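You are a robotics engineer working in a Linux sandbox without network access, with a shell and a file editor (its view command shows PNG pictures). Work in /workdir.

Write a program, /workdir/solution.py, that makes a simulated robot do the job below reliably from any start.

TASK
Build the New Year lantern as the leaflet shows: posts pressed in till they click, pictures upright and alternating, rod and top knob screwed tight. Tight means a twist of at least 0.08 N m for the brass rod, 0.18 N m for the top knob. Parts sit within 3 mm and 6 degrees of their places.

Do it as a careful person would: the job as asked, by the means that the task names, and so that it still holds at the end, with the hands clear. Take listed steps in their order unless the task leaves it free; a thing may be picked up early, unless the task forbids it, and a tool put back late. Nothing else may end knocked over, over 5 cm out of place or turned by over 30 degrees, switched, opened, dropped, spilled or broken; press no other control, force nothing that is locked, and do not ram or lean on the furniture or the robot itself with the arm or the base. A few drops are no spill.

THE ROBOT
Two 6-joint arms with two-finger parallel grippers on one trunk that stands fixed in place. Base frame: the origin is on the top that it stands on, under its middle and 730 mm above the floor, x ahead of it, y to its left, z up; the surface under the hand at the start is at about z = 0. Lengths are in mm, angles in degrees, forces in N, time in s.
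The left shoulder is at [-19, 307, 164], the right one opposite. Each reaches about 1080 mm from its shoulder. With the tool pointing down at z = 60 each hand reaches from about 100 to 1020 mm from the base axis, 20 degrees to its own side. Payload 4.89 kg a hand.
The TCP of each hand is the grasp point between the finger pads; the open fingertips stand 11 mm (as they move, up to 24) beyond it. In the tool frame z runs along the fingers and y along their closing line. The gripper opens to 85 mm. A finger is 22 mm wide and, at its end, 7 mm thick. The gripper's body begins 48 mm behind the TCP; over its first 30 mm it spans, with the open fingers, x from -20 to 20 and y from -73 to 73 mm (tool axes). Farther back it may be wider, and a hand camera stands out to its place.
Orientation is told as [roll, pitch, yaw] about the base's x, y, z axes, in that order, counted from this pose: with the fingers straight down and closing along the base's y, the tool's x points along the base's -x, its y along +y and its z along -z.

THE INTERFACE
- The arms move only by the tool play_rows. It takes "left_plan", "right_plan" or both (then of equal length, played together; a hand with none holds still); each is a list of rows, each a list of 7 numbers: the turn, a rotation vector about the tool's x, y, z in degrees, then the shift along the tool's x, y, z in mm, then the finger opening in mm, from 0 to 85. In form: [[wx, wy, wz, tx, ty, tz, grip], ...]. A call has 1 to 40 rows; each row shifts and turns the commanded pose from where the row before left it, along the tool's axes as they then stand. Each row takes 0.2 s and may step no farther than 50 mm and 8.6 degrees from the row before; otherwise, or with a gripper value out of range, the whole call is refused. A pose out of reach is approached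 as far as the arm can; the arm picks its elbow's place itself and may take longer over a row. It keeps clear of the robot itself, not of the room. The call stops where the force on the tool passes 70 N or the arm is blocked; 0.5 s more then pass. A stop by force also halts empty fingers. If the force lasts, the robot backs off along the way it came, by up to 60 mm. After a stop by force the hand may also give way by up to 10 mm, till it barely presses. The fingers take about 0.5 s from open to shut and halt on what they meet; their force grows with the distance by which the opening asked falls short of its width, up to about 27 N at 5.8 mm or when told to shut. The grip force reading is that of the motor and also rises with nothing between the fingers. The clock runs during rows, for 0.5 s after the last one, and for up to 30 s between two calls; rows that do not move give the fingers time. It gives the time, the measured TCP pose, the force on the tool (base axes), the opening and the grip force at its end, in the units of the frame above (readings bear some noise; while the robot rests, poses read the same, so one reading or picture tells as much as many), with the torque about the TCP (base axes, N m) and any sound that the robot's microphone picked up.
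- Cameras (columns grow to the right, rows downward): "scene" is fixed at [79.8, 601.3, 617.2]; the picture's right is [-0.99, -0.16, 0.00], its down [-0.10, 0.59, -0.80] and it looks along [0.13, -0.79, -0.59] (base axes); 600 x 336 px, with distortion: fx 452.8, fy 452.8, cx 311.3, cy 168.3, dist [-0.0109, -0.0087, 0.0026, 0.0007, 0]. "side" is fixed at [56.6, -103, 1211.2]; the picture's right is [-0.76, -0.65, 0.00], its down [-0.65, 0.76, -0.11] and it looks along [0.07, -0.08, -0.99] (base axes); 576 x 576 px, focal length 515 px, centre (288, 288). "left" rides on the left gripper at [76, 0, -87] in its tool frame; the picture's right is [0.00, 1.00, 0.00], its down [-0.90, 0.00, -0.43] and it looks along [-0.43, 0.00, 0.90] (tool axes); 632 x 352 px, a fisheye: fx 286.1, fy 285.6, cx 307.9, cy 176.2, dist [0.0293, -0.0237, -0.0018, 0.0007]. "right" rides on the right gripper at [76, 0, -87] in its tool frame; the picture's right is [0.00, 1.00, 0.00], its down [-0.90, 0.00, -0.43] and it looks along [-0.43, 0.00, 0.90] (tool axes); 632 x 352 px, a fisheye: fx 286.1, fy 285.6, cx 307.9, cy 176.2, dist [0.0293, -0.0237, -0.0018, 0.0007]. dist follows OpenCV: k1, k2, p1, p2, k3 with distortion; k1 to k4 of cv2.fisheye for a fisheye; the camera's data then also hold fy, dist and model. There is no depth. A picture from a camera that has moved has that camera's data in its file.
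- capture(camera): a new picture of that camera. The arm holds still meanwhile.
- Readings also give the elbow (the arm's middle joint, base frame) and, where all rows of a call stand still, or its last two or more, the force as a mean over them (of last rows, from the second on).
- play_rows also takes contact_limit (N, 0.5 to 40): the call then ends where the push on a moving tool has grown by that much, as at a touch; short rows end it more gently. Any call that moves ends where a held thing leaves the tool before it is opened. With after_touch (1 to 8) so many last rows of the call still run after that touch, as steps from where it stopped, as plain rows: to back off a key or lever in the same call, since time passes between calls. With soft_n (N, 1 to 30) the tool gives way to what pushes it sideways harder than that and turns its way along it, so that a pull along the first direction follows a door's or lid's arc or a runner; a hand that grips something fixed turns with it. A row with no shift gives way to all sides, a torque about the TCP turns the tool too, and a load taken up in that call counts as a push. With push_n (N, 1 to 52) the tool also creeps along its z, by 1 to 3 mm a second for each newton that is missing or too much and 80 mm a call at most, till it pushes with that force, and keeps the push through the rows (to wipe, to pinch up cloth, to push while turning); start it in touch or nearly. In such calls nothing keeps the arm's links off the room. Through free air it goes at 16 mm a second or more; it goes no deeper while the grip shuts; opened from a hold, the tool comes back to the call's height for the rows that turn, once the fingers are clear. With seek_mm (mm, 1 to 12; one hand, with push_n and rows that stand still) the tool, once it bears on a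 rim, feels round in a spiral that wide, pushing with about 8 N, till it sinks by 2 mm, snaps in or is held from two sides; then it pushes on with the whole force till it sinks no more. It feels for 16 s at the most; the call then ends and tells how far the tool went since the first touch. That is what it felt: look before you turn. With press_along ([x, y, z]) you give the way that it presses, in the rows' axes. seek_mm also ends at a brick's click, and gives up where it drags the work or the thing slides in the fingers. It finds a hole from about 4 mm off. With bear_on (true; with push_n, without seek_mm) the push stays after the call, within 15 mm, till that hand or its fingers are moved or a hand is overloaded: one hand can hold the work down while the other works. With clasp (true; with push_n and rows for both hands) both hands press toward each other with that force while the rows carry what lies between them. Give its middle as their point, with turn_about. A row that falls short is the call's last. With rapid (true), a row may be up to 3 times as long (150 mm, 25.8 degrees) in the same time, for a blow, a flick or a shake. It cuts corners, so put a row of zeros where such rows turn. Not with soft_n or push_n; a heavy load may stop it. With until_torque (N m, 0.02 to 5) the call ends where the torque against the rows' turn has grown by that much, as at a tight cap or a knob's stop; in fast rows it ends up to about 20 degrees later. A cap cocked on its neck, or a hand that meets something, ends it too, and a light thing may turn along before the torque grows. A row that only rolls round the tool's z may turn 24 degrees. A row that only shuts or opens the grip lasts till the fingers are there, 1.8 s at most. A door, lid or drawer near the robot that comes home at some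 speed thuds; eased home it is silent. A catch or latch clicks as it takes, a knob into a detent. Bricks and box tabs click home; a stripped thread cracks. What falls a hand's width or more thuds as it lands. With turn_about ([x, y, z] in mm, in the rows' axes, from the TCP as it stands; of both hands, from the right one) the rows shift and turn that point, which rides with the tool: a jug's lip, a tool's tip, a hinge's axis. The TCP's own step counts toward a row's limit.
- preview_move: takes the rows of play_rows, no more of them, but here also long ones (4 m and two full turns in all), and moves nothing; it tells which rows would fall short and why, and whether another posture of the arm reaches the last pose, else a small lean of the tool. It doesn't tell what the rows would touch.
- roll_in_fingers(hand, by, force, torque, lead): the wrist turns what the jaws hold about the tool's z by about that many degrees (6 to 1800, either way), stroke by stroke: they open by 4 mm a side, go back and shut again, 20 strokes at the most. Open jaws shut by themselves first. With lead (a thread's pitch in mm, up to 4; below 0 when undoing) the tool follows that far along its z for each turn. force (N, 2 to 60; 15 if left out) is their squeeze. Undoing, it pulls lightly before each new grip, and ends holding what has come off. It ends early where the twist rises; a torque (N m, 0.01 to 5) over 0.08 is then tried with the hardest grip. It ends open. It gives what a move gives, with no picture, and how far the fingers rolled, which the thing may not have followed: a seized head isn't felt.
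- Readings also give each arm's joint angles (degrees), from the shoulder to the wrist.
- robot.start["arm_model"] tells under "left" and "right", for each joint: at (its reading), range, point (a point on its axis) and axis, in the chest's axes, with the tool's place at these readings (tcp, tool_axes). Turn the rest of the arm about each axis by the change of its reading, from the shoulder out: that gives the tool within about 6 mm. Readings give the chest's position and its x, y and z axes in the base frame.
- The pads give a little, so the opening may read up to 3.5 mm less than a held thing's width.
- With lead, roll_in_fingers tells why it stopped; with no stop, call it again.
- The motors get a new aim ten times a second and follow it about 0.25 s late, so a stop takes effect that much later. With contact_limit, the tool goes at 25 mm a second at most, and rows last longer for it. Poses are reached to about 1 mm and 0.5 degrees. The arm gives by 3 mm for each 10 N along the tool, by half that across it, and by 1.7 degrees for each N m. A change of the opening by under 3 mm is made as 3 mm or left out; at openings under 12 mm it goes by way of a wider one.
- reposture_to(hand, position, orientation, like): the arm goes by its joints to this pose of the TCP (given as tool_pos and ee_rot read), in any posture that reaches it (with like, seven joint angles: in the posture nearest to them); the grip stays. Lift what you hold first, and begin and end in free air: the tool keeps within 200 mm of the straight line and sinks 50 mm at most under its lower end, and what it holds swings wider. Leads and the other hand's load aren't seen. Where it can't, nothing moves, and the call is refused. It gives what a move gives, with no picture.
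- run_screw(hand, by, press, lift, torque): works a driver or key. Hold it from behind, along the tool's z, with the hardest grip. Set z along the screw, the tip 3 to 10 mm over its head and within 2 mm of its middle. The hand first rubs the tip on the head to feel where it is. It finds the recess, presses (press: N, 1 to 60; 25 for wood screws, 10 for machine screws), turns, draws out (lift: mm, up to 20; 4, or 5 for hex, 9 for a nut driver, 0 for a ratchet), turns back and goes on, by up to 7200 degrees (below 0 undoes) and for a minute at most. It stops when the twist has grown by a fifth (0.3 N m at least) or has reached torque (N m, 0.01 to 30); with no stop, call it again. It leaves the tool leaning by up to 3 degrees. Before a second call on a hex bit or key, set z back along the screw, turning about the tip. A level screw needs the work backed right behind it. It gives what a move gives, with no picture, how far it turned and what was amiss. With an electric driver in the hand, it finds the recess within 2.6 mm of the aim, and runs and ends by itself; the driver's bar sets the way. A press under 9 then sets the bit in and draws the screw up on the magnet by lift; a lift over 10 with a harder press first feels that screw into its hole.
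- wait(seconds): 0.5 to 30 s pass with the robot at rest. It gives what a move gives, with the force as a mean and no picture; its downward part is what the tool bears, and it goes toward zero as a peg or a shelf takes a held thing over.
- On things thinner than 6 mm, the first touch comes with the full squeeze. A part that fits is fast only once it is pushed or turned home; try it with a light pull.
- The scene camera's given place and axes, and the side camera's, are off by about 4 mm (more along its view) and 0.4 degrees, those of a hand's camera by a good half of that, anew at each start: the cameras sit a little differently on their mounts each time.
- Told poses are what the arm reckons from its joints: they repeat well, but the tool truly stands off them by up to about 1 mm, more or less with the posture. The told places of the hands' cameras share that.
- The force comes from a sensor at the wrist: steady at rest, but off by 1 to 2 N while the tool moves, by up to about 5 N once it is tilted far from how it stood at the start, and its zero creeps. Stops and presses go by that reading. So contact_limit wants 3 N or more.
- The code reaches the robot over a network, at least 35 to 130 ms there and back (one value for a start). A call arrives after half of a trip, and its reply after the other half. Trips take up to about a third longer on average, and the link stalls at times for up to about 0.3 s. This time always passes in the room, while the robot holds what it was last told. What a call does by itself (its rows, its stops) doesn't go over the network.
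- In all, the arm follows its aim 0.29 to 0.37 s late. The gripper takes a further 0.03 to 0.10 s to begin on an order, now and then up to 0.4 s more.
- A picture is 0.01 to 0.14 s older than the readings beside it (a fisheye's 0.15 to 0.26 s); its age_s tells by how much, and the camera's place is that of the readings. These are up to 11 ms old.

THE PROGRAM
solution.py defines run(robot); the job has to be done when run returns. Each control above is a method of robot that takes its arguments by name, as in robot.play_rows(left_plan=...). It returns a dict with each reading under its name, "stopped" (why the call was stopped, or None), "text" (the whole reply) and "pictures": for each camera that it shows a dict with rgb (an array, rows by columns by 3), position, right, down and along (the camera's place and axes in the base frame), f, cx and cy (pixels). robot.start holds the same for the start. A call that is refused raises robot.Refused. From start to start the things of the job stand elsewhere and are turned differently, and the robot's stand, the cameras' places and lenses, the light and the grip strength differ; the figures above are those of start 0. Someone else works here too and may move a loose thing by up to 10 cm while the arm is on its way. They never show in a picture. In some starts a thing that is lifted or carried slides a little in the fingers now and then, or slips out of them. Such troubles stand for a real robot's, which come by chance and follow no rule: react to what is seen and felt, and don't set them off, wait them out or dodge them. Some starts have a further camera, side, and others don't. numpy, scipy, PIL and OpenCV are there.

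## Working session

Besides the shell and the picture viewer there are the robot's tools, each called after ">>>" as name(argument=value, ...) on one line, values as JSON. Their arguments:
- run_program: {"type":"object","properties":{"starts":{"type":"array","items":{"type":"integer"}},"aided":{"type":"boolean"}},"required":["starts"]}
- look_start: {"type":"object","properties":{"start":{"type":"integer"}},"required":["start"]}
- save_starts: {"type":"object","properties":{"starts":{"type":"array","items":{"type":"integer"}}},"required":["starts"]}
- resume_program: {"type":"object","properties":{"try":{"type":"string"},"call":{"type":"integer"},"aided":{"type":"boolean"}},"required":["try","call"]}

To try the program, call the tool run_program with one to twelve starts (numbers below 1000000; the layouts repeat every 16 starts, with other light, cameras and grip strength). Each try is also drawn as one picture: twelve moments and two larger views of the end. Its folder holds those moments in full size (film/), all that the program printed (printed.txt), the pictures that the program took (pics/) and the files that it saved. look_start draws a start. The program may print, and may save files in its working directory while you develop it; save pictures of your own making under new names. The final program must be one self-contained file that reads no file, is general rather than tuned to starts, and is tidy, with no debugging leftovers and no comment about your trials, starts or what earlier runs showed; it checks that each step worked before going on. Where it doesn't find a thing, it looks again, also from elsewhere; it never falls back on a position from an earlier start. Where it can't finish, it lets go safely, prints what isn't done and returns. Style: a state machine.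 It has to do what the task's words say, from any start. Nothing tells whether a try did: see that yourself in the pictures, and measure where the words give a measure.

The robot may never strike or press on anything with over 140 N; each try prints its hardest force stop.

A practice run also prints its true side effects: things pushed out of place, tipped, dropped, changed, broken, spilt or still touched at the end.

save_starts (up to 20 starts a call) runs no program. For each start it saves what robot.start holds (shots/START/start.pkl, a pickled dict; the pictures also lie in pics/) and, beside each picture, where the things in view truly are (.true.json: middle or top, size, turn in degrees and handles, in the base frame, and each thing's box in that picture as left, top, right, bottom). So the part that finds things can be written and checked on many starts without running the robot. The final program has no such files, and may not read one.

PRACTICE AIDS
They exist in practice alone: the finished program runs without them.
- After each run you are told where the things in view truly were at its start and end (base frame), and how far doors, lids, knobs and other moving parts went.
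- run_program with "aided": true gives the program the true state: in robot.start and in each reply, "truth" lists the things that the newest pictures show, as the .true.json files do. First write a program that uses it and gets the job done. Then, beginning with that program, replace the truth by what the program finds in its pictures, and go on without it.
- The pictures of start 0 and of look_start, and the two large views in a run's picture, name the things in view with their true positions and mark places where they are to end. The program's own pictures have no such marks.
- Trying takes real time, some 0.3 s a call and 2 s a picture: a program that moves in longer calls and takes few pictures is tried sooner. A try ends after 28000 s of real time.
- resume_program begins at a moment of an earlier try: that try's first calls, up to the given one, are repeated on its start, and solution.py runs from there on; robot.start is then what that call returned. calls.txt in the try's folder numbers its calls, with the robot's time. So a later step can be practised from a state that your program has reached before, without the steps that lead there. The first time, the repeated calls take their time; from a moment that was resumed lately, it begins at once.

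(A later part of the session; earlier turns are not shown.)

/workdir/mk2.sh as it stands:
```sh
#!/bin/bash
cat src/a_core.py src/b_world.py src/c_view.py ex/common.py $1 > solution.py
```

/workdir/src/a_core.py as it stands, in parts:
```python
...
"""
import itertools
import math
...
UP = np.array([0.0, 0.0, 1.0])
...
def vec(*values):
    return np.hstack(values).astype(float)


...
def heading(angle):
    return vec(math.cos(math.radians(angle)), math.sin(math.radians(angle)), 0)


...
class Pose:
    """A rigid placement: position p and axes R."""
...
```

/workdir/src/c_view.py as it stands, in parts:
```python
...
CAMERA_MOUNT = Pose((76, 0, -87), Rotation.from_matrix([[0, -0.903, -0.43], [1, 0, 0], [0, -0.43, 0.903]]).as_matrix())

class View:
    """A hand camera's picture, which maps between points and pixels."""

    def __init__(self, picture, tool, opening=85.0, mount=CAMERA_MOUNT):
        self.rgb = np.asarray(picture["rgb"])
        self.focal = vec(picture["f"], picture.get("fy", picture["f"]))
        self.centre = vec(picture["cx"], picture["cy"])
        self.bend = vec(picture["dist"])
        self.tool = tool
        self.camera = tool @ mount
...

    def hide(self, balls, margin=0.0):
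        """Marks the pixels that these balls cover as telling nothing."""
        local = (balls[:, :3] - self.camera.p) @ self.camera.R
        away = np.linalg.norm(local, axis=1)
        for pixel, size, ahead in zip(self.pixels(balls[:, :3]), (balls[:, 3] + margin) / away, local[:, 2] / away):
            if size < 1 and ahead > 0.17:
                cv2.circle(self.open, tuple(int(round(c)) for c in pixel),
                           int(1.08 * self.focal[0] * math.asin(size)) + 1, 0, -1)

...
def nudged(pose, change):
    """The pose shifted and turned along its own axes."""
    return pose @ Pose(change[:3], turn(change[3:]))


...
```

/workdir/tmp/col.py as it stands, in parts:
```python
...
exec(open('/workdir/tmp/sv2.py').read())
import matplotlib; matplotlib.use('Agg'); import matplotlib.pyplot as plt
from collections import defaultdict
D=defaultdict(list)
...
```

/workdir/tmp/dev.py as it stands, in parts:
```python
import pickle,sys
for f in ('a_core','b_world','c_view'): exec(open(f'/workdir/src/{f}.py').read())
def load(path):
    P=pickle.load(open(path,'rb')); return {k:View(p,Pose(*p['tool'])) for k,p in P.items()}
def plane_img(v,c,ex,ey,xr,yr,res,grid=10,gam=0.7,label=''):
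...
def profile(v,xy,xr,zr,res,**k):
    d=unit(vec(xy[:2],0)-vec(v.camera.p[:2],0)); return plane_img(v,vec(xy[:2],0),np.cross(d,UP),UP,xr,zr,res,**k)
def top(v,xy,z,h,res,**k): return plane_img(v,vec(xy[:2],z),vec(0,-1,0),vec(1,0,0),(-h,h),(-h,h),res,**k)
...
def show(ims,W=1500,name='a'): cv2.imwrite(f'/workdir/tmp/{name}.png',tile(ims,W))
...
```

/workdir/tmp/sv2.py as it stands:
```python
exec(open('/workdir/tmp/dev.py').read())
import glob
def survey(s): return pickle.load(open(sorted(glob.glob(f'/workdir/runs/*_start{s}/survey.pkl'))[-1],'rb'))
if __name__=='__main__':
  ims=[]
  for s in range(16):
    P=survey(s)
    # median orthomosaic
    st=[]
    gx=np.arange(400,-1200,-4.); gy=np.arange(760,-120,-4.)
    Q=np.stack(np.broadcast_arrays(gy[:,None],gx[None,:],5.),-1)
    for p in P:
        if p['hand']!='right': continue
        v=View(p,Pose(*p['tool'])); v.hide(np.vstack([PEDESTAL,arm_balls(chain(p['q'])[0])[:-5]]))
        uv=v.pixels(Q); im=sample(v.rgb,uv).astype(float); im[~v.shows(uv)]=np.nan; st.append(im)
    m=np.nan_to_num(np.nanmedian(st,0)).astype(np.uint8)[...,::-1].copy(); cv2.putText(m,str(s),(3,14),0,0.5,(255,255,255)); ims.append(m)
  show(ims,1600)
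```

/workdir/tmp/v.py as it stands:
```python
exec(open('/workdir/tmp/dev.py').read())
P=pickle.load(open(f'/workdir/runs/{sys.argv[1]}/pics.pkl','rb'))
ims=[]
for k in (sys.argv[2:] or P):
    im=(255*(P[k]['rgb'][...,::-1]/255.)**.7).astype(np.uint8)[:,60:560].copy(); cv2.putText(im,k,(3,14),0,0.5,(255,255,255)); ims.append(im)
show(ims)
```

View /workdir/tmp/a.png

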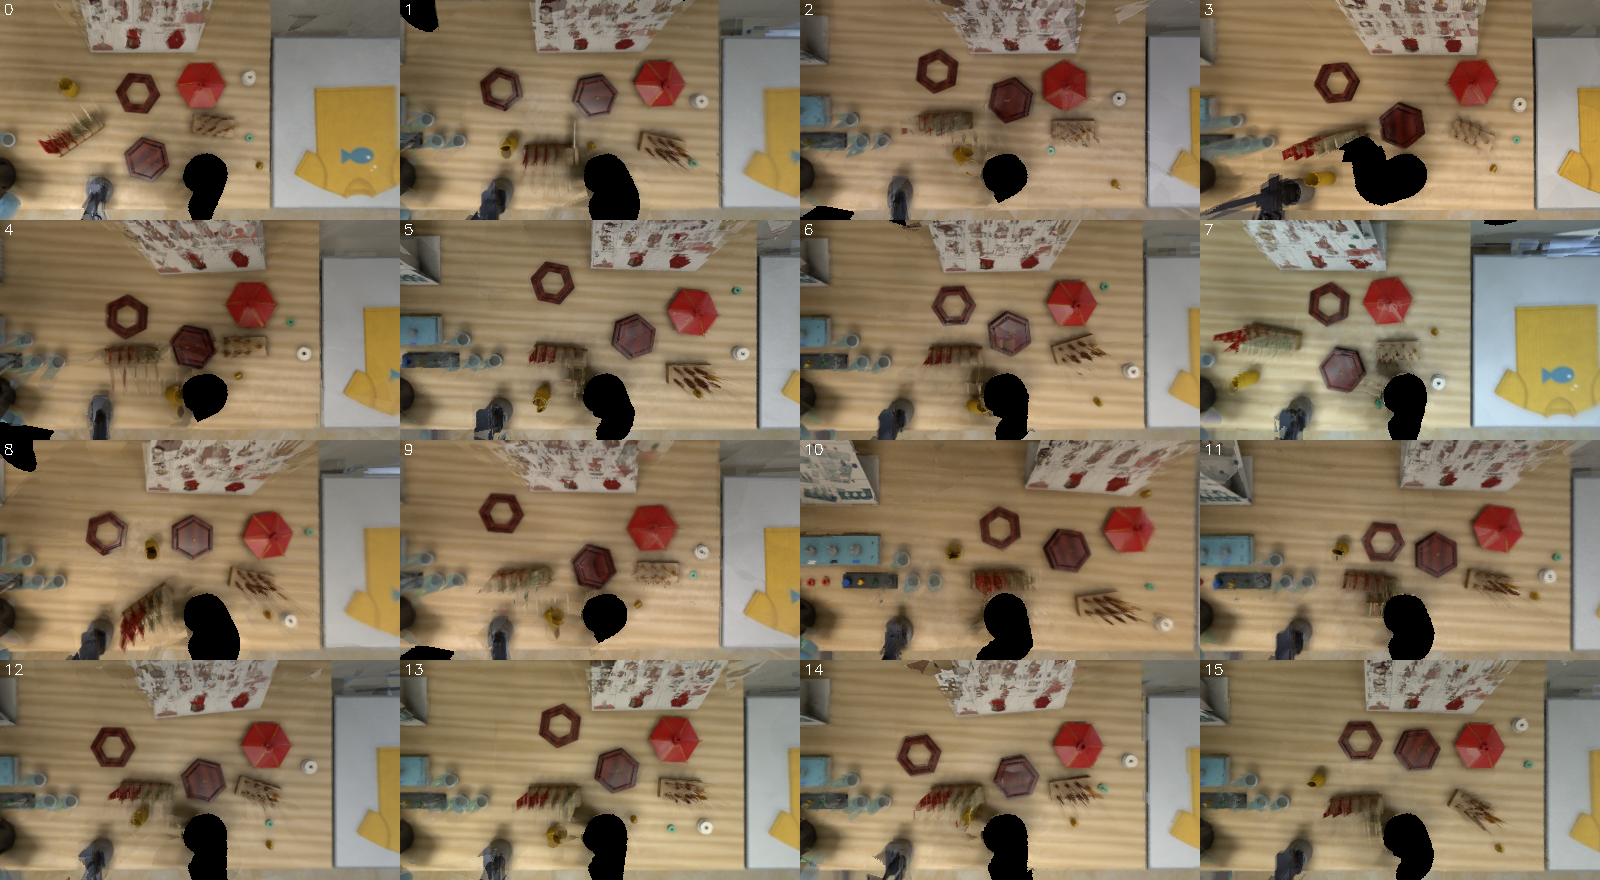

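```bash
cd /workdir; python3 - <<'E'
s=open('tmp/col.py').read()
s=s.replace("import matplotlib; matplotlib.use('Agg'); import matplotlib.pyplot as plt\n","")
s=s[:s.index('fig,ax')]+'''
ims=[]
for k,d in D.items():
    d=np.vstack(d); col=[]
    for j,(lo,hi) in ((1,(-.8,1.6)),(2,(-2.4,.8))):
        H=np.histogram2d(d[:,j],d[:,0],bins=(96,112),range=((lo,hi),(-1.2,1.6)))[0][::-1]
        im=cv2.resize((255*(H/H.max())**.35).astype(np.uint8),None,fx=2,fy=2,interpolation=0); im=np.dstack([im]*3).copy()
        for x in np.arange(-1,1.6,.5): im[:,int((x+1.2)/2.8*224),1]=90+100*(x==0)
        for y in np.arange(-2,1.6,.5):
            if lo<y<hi: im[int((hi-y)/(hi-lo)*192),:,1]=90+100*(y==0)
        cv2.putText(im,k+(' gb' if j==1 else ' l'),(3,14),0,0.5,(0,255,255)); col.append(np.pad(im,((2,2),(2,2),(0,0)),constant_values=120))
    ims.append(np.vstack(col))
show(ims,1400)
'''
open('tmp/col.py','w').write(s)
E
python3 tmp/col.py
```

```text
[[0.03 0.16 4.6 ]
 [0.1  0.21 4.74]
 [0.15 0.27 4.92]
 [0.19 0.33 5.06]
 [0.23 0.34 5.18]]
```

View /workdir/tmp/a.png

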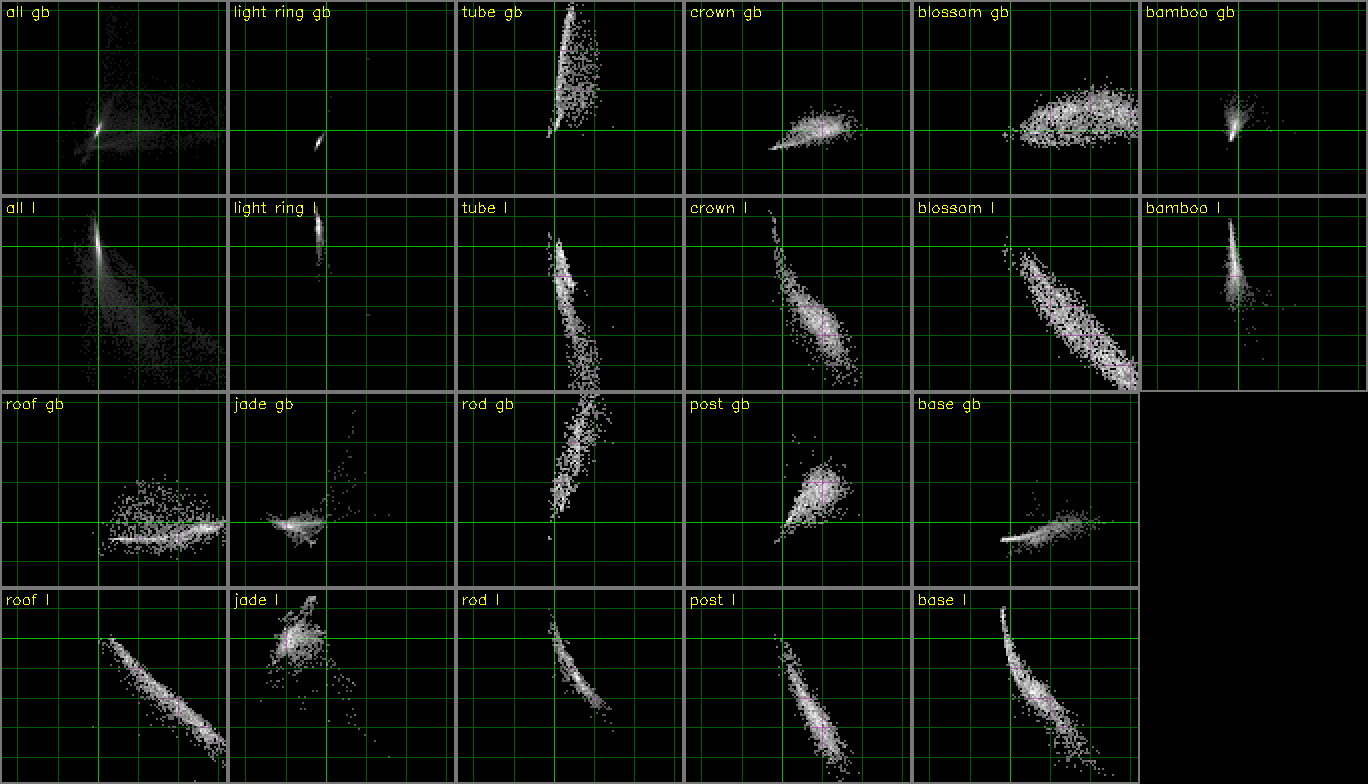

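```bash
cd /workdir; python3 - <<'E'
import pickle
for r in ('008','010','014','015','017','018','020'):
    P=pickle.load(open(f'runs/{r}_start2/pics.pkl','rb')); print(r,list(P))
E
python3 tmp/v.py 008_start2
```

```text
008 ['base0', 'base1', 'base2', 'base3', 'base4', 'base5', 'base6', 'base7', 'base_s', 'light ring_s', 'light ring_t', 'light ring_o', 'shade tube_s', 'shade tube_t', 'shade tube_o', 'jade ring_s', 'jade ring_t', 'lantern roof_s', 'lantern roof_t', 'lantern roof_o', 'lantern crown_s', 'lantern crown_t', 'lantern crown_o', 'knob_s', 'knob_o', 'knob_t', 'rod_s', 'posts_s', 'posts_t', 'posts_s2', 'rack_s', 'rack_s2', 'rack_t']
010 ['base0', 'base1', 'base2', 'base3', 'site', 'rod_over', 'rod_at', 'rod_grip', 'rod_held', 'rod_hover', 'rod_touch', 'rod_roll']
014 ['z90y-150', 'z90y-90', 'z90y0', 'z90y90', 'z90y140', 'z170y-150', 'z170y-90', 'z170y0', 'z170y90', 'z170y140', 'z270y-150', 'z270y-90', 'z270y0', 'z270y90', 'z270y140', 'x495y-412', 'x355y-412', 'x425y-340', 'x425y-490', 'l-30y0', 'l-60y0', 'l-60y-60', 'l-50y60', 'l-40y-90', 'l30y90', 'l30y-90', 'l20y0']
015 ['b0', 'light ring_over', 'light ring_at', 'light ring_grip', 'light ring_top', 'light ring_tip', 'light ring_down', 'light ring_done', 'light ringb', 'shade tube_over', 'shade tube_at', 'shade tube_grip', 'shade tube_top', 'shade tube_tip', 'shade tube_down', 'shade tube_done', 'shade tubeb']
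017 ['b0', 'post0_over', 'post0_near', 'post0_grip', 'post0_hover', 'post0_in', 'b1', 'post1_over', 'post1_near', 'post1_grip', 'post1_hover', 'post1_in', 'post2_over', 'post2_near', 'post2_grip', 'post2_hover', 'post2_in', 'post3_over', 'post3_near', 'post3_grip', 'post3_hover', 'post3_in', 'post4_over', 'post4_near', 'post4_grip', 'post4_hover', 'post4_in', 'post5_over', 'post5_near', 'post5_grip', 'post5_hover', 'post5_in']
018 ['b0', 'crown_over', 'crown_grip', 'crown_held', 'crown_hover', 'crown_on', 'b1', 'pane0_over', 'pane0_near', 'pane0_grip']
020 ['b0', 'crown_over', 'crown_grip', 'crown_held', 'crown_hover', 'crown_on', 'b1', 'pane0_over', 'pane0_near', 'pane0_grip', 'pane0_hover', 'pane0_slot', 'pane0_in', 'pane1_over', 'pane1_near', 'pane1_grip', 'pane1_hover', 'pane1_slot', 'pane1_in', 'pane2_over', 'pane2_near', 'pane2_grip', 'pane2_hover', 'pane2_slot', 'pane2_in', 'pane3_over', 'pane3_near', 'pane3_grip', 'pane3_hover', 'pane3_slot', 'pane3_in', 'pane4_over', 'pane4_near', 'pane4_grip', 'pane4_hover', 'pane4_slot', 'pane4_in', 'pane5_over', 'pane5_near', 'pane5_grip', 'pane5_hover', 'pane5_slot', 'pane5_in', 'lantern roof_over', 'lantern roof_at', 'lantern roof_grip', 'lantern roof_above', 'lantern roof_hover', 'lantern roof_on', 'lantern roof_done', 'jade ring_over', 'jade ring_at', 'jade ring_grip', 'jade ring_above', 'jade ring_hover', 'jade ring_on', 'jade ring_done']
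```

View /workdir/tmp/a.png

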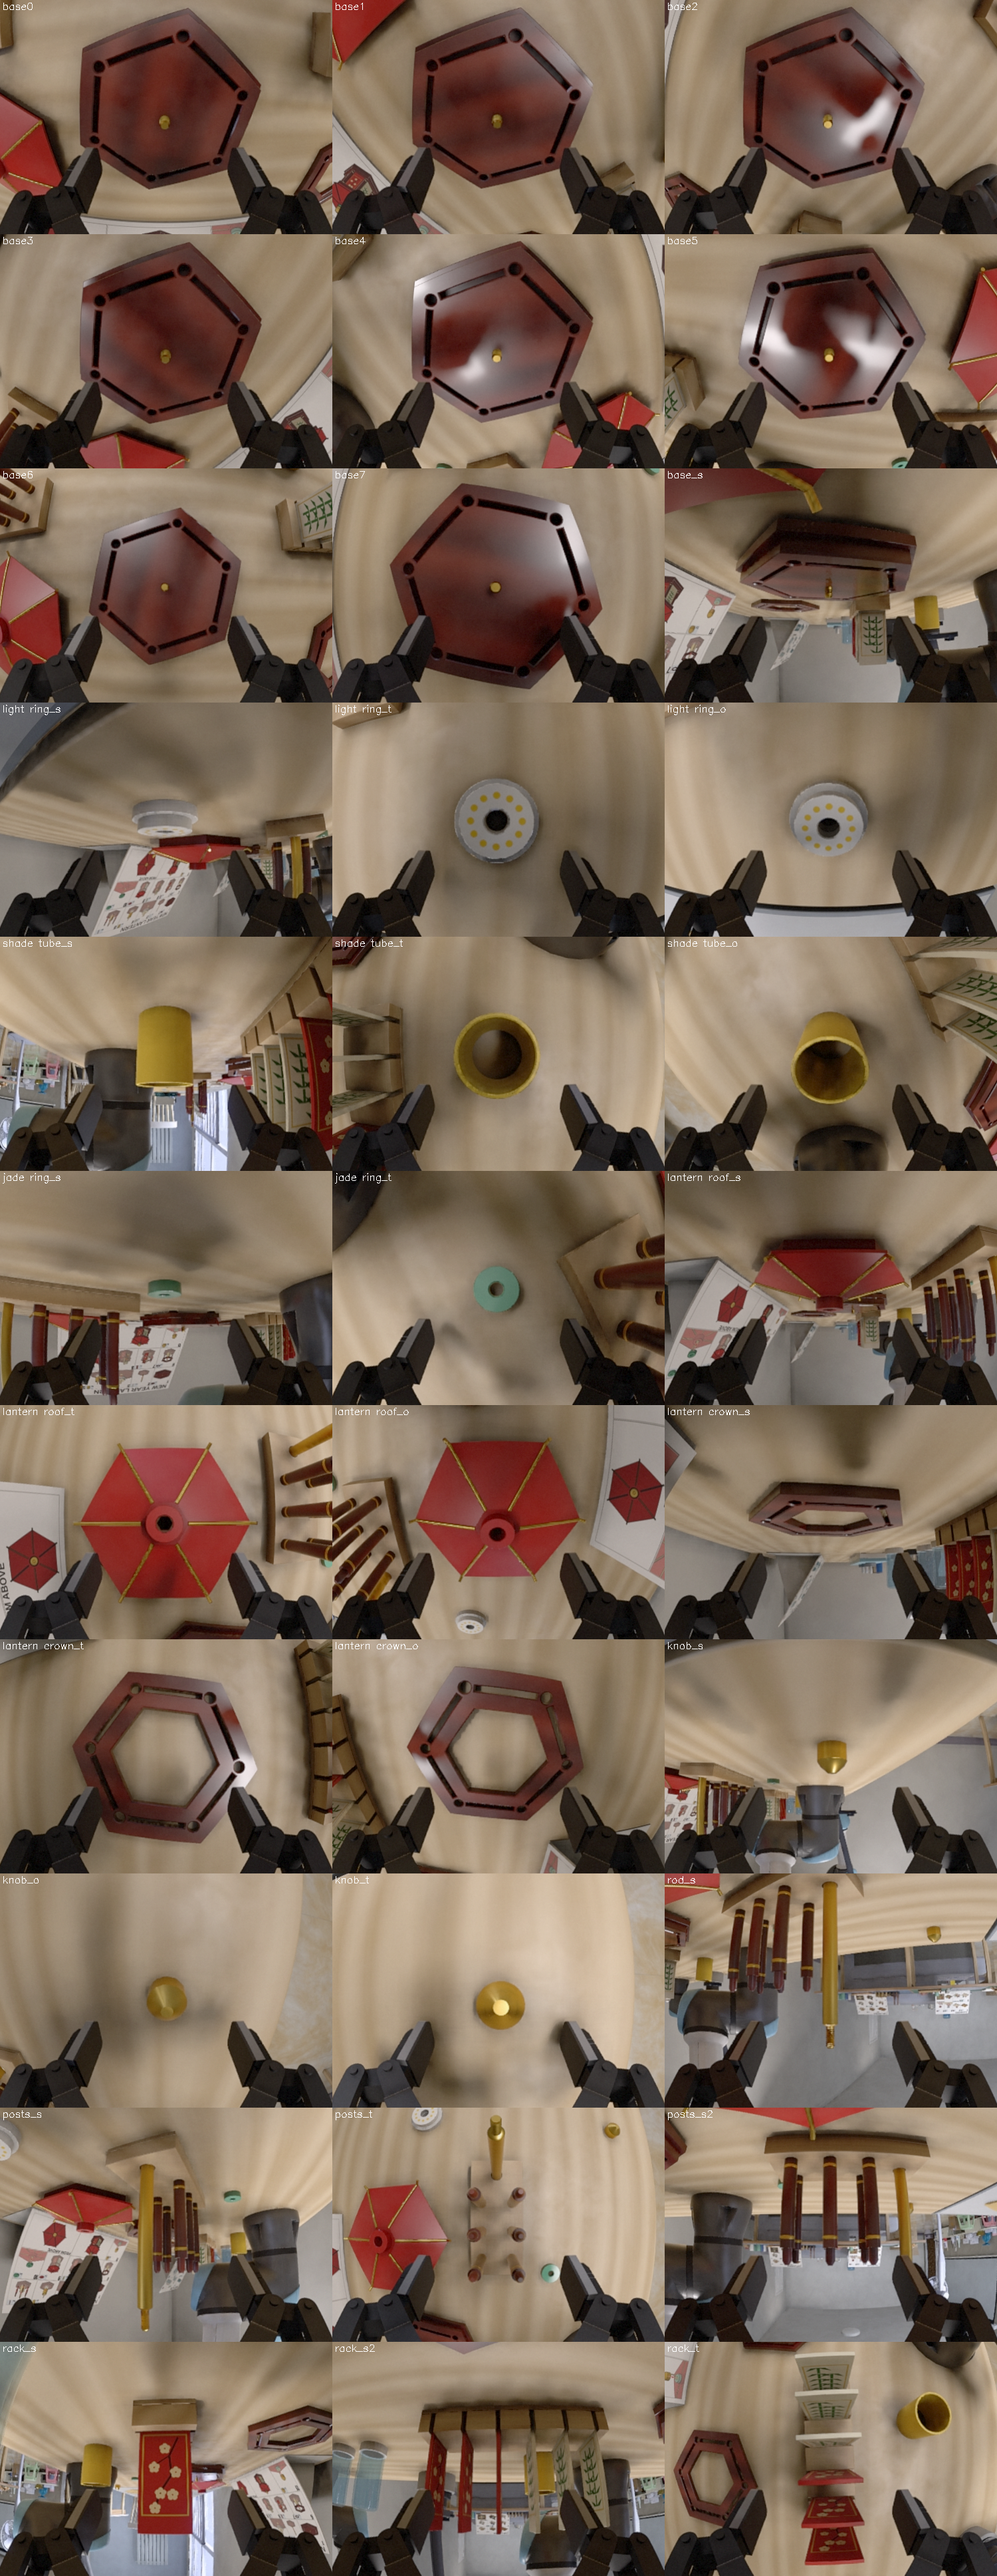

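```bash
cd /workdir; cat > tmp/t.py <<'E'
exec(open('/workdir/tmp/dev.py').read())
M2=nudged(CAMERA_MOUNT,vec(0.13,-0.64,2.03,-0.07,-0.02,0.09))
def load2(r): return {k:View(p,Pose(*p['tool']),85,M2) for k,p in pickle.load(open(f'/workdir/runs/{r}_start2/pics.pkl','rb')).items()}
if __name__=='__main__':
  V=load2('008')
  ims=[profile(V['lantern roof_s'],(415,-657),(-120,120),(-20,70),.4),profile(V['knob_s'],(28,-862),(-30,30),(-10,40),.22),
   top(V['lantern roof_t'],(415,-657),19,120,.55),top(V['posts_t'],(243,-690),20,110,.5),top(V['light ring_t'],(366,-871),20,35,.2),top(V['jade ring_t'],(159,-602),10,25,.2),
   plane_img(V['rack_s2'],vec(275,-180,0)+32*heading(3),heading(93),UP,(-125,125),(-10,50),.35),plane_img(V['rack_s'],vec(275,-180,0)+108*heading(93),heading(3),UP,(-50,50),(-10,50),.3),
   profile(V['posts_s2'],(264,-670),(-20,20),(10,135),.3)]
  show(ims,1400)
E
python3 tmp/t.py
```

```text
(no output)
```

View /workdir/tmp/a.png

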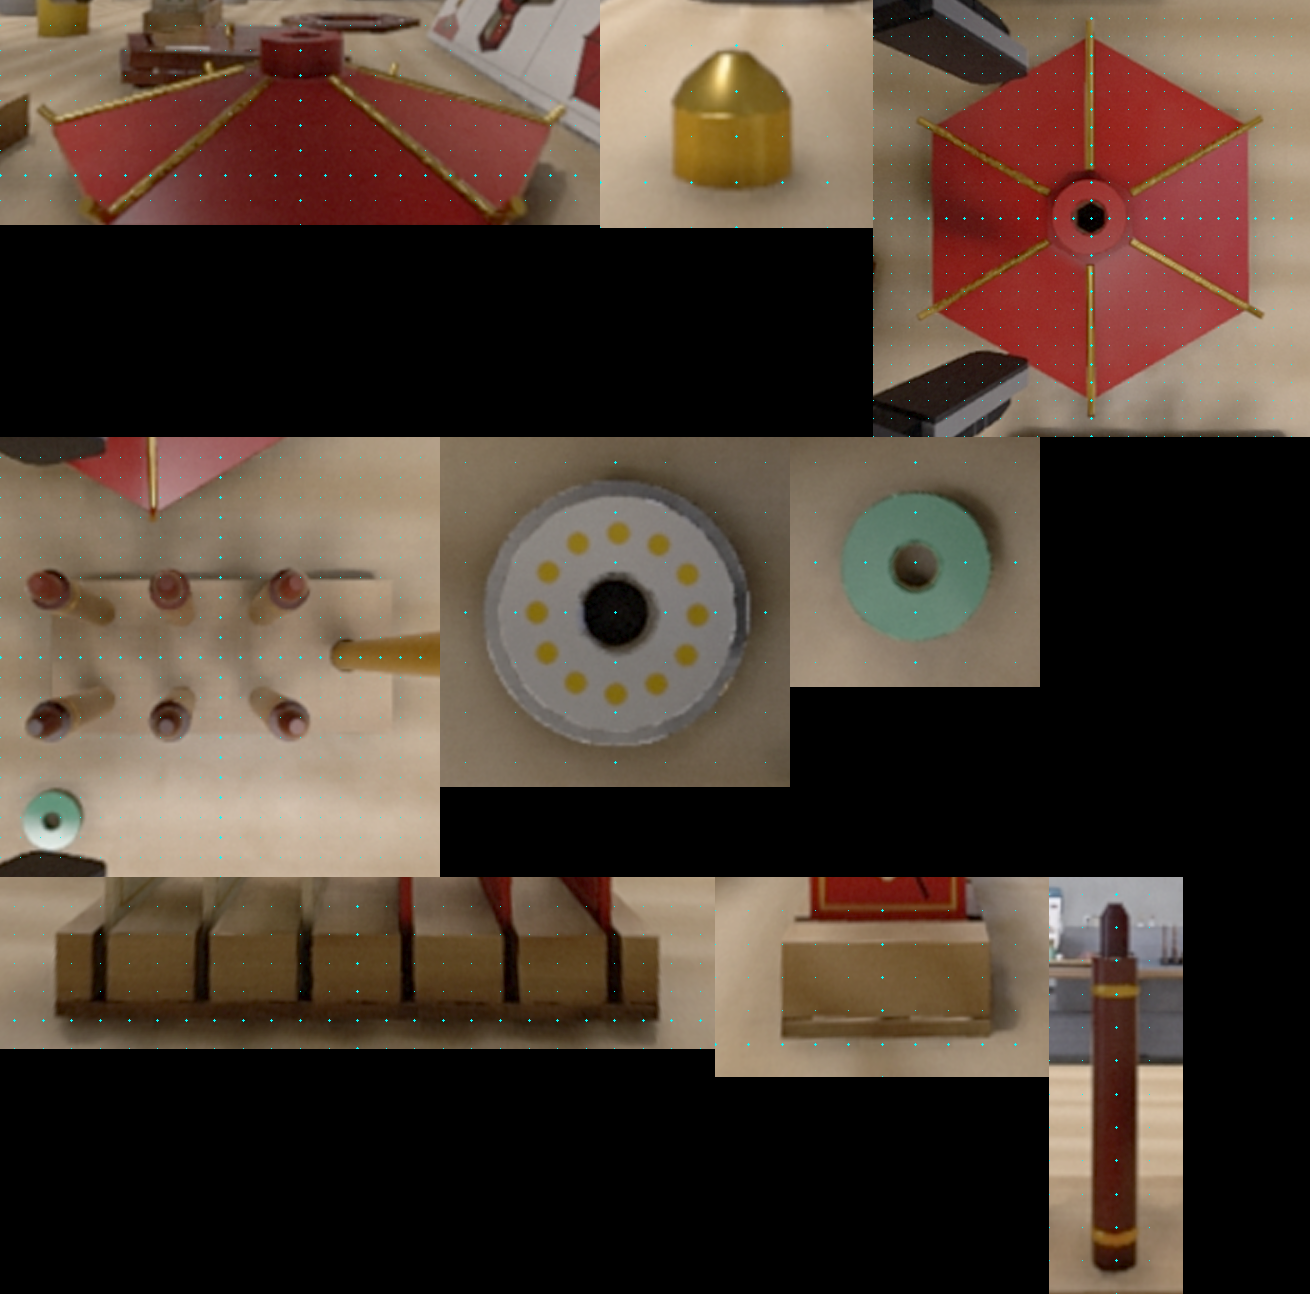

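```bash
cd /workdir; python3 - <<'E'
s=open('src/c_view.py').read()
s=s.replace('''class View:
    """A hand camera's''','''WOOD, RED, DARK, GOLD, GREEN, WHITE, CREAM = range(7)


def ramp(value, none, full):
    return np.clip((value - none) / (full - none), 0, 1)


def colour_shares(rgb, usable):
    """How much each pixel looks like each of the job's colours, judged against the table's wood."""
    logs = np.log(cv2.GaussianBlur(rgb.astype(np.float32), (0, 0), 0.7) + 6)
    hues = np.dstack([logs[..., 0] - logs[..., 1], logs[..., 1] - logs[..., 2], logs[..., 1]])
    wood, pool = vec(0.15, 0.27, 4.9), hues[::3, ::3][usable[::3, ::3] > 0]
    for window in (1.0, 0.6, 0.6):
        alike = pool[np.all(np.abs(pool - wood) < (0.11 * window, 0.14 * window, 0.8), 1)]
        wood = np.median(alike, 0) if len(alike) > 200 else wood
    red, yellow, light = np.moveaxis(hues - wood.astype(np.float32), 2, 0)
    tint = red - 0.4 * yellow
    scarlet = ramp(tint, 0.2, 0.35) * ramp(light + red, -0.6, -0.35)
    gold = ramp(yellow - 0.9 * np.maximum(red, 0), 0.2, 0.4)
    return np.dstack([
        ramp(np.abs(tint), 0.09, 0.05) * ramp(yellow, -0.14, -0.09) * ramp(yellow, 0.3, 0.2) * ramp(light, -1.4, -1.1),
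        scarlet, ramp(tint, 0.06, 0.14) * ramp(light + red, -0.1, -0.35) * (1 - scarlet) * (1 - gold), gold,
        ramp(red, -0.18, -0.3) * ramp(yellow, -0.3, -0.2),
        ramp(yellow, -0.07, -0.12) * ramp(np.abs(red + 0.08), 0.14, 0.09) * ramp(light, -0.6, -0.3),
        ramp(tint, -0.02, -0.045) * ramp(red, -0.25, -0.18) * ramp(yellow, -0.15, -0.1) * ramp(yellow, 0.4, 0.3)])


class View:
    """A hand camera's''')
s=s.replace('''    def hide(self, balls''','''    @functools.cached_property
    def colours(self):
        return colour_shares(self.rgb, self.open).astype(np.float32)

    def hide(self, balls''')
open('src/c_view.py','w').write(s)
s=open('src/a_core.py').read()
s=s.replace('import itertools','import functools\nimport itertools')
open('src/a_core.py','w').write(s)
s=open('tmp/dev.py').read()
s=s.replace("for f in ('a_core','b_world','c_view'): exec(open(f'/workdir/src/{f}.py').read())","import glob\nfor f in sorted(glob.glob('/workdir/src/[a-z]_*.py')): exec(compile(open(f).read(),f,'exec'))")
open('tmp/dev.py','w').write(s)
E
cat > tmp/t2.py <<'E'
__name__='x'
exec(open('/workdir/tmp/sv2.py').read()); exec(open('/workdir/tmp/t.py').read())
PAL=np.array([[70,70,70],[0,0,255],[150,0,150],[0,220,255],[0,255,0],[255,255,255],[255,200,0]],float)
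def cls(v): return np.clip(v.colours@PAL,0,255).astype(np.uint8)
ims=[]
for s,i in ((0,4),(7,5),(10,9),(3,1),(13,10),(5,11)):
    p=survey(s)[i]; ims.append(cls(View(p,Pose(*p['tool'])))[:300,60:560])
V=load2('008')
for k in ('base5','light ring_o','rack_t','posts_t','lantern crown_t','knob_t'): ims.append(cls(V[k])[:300,60:560])
show(ims)
E
python3 tmp/t2.py
```

```text
(no output)
```

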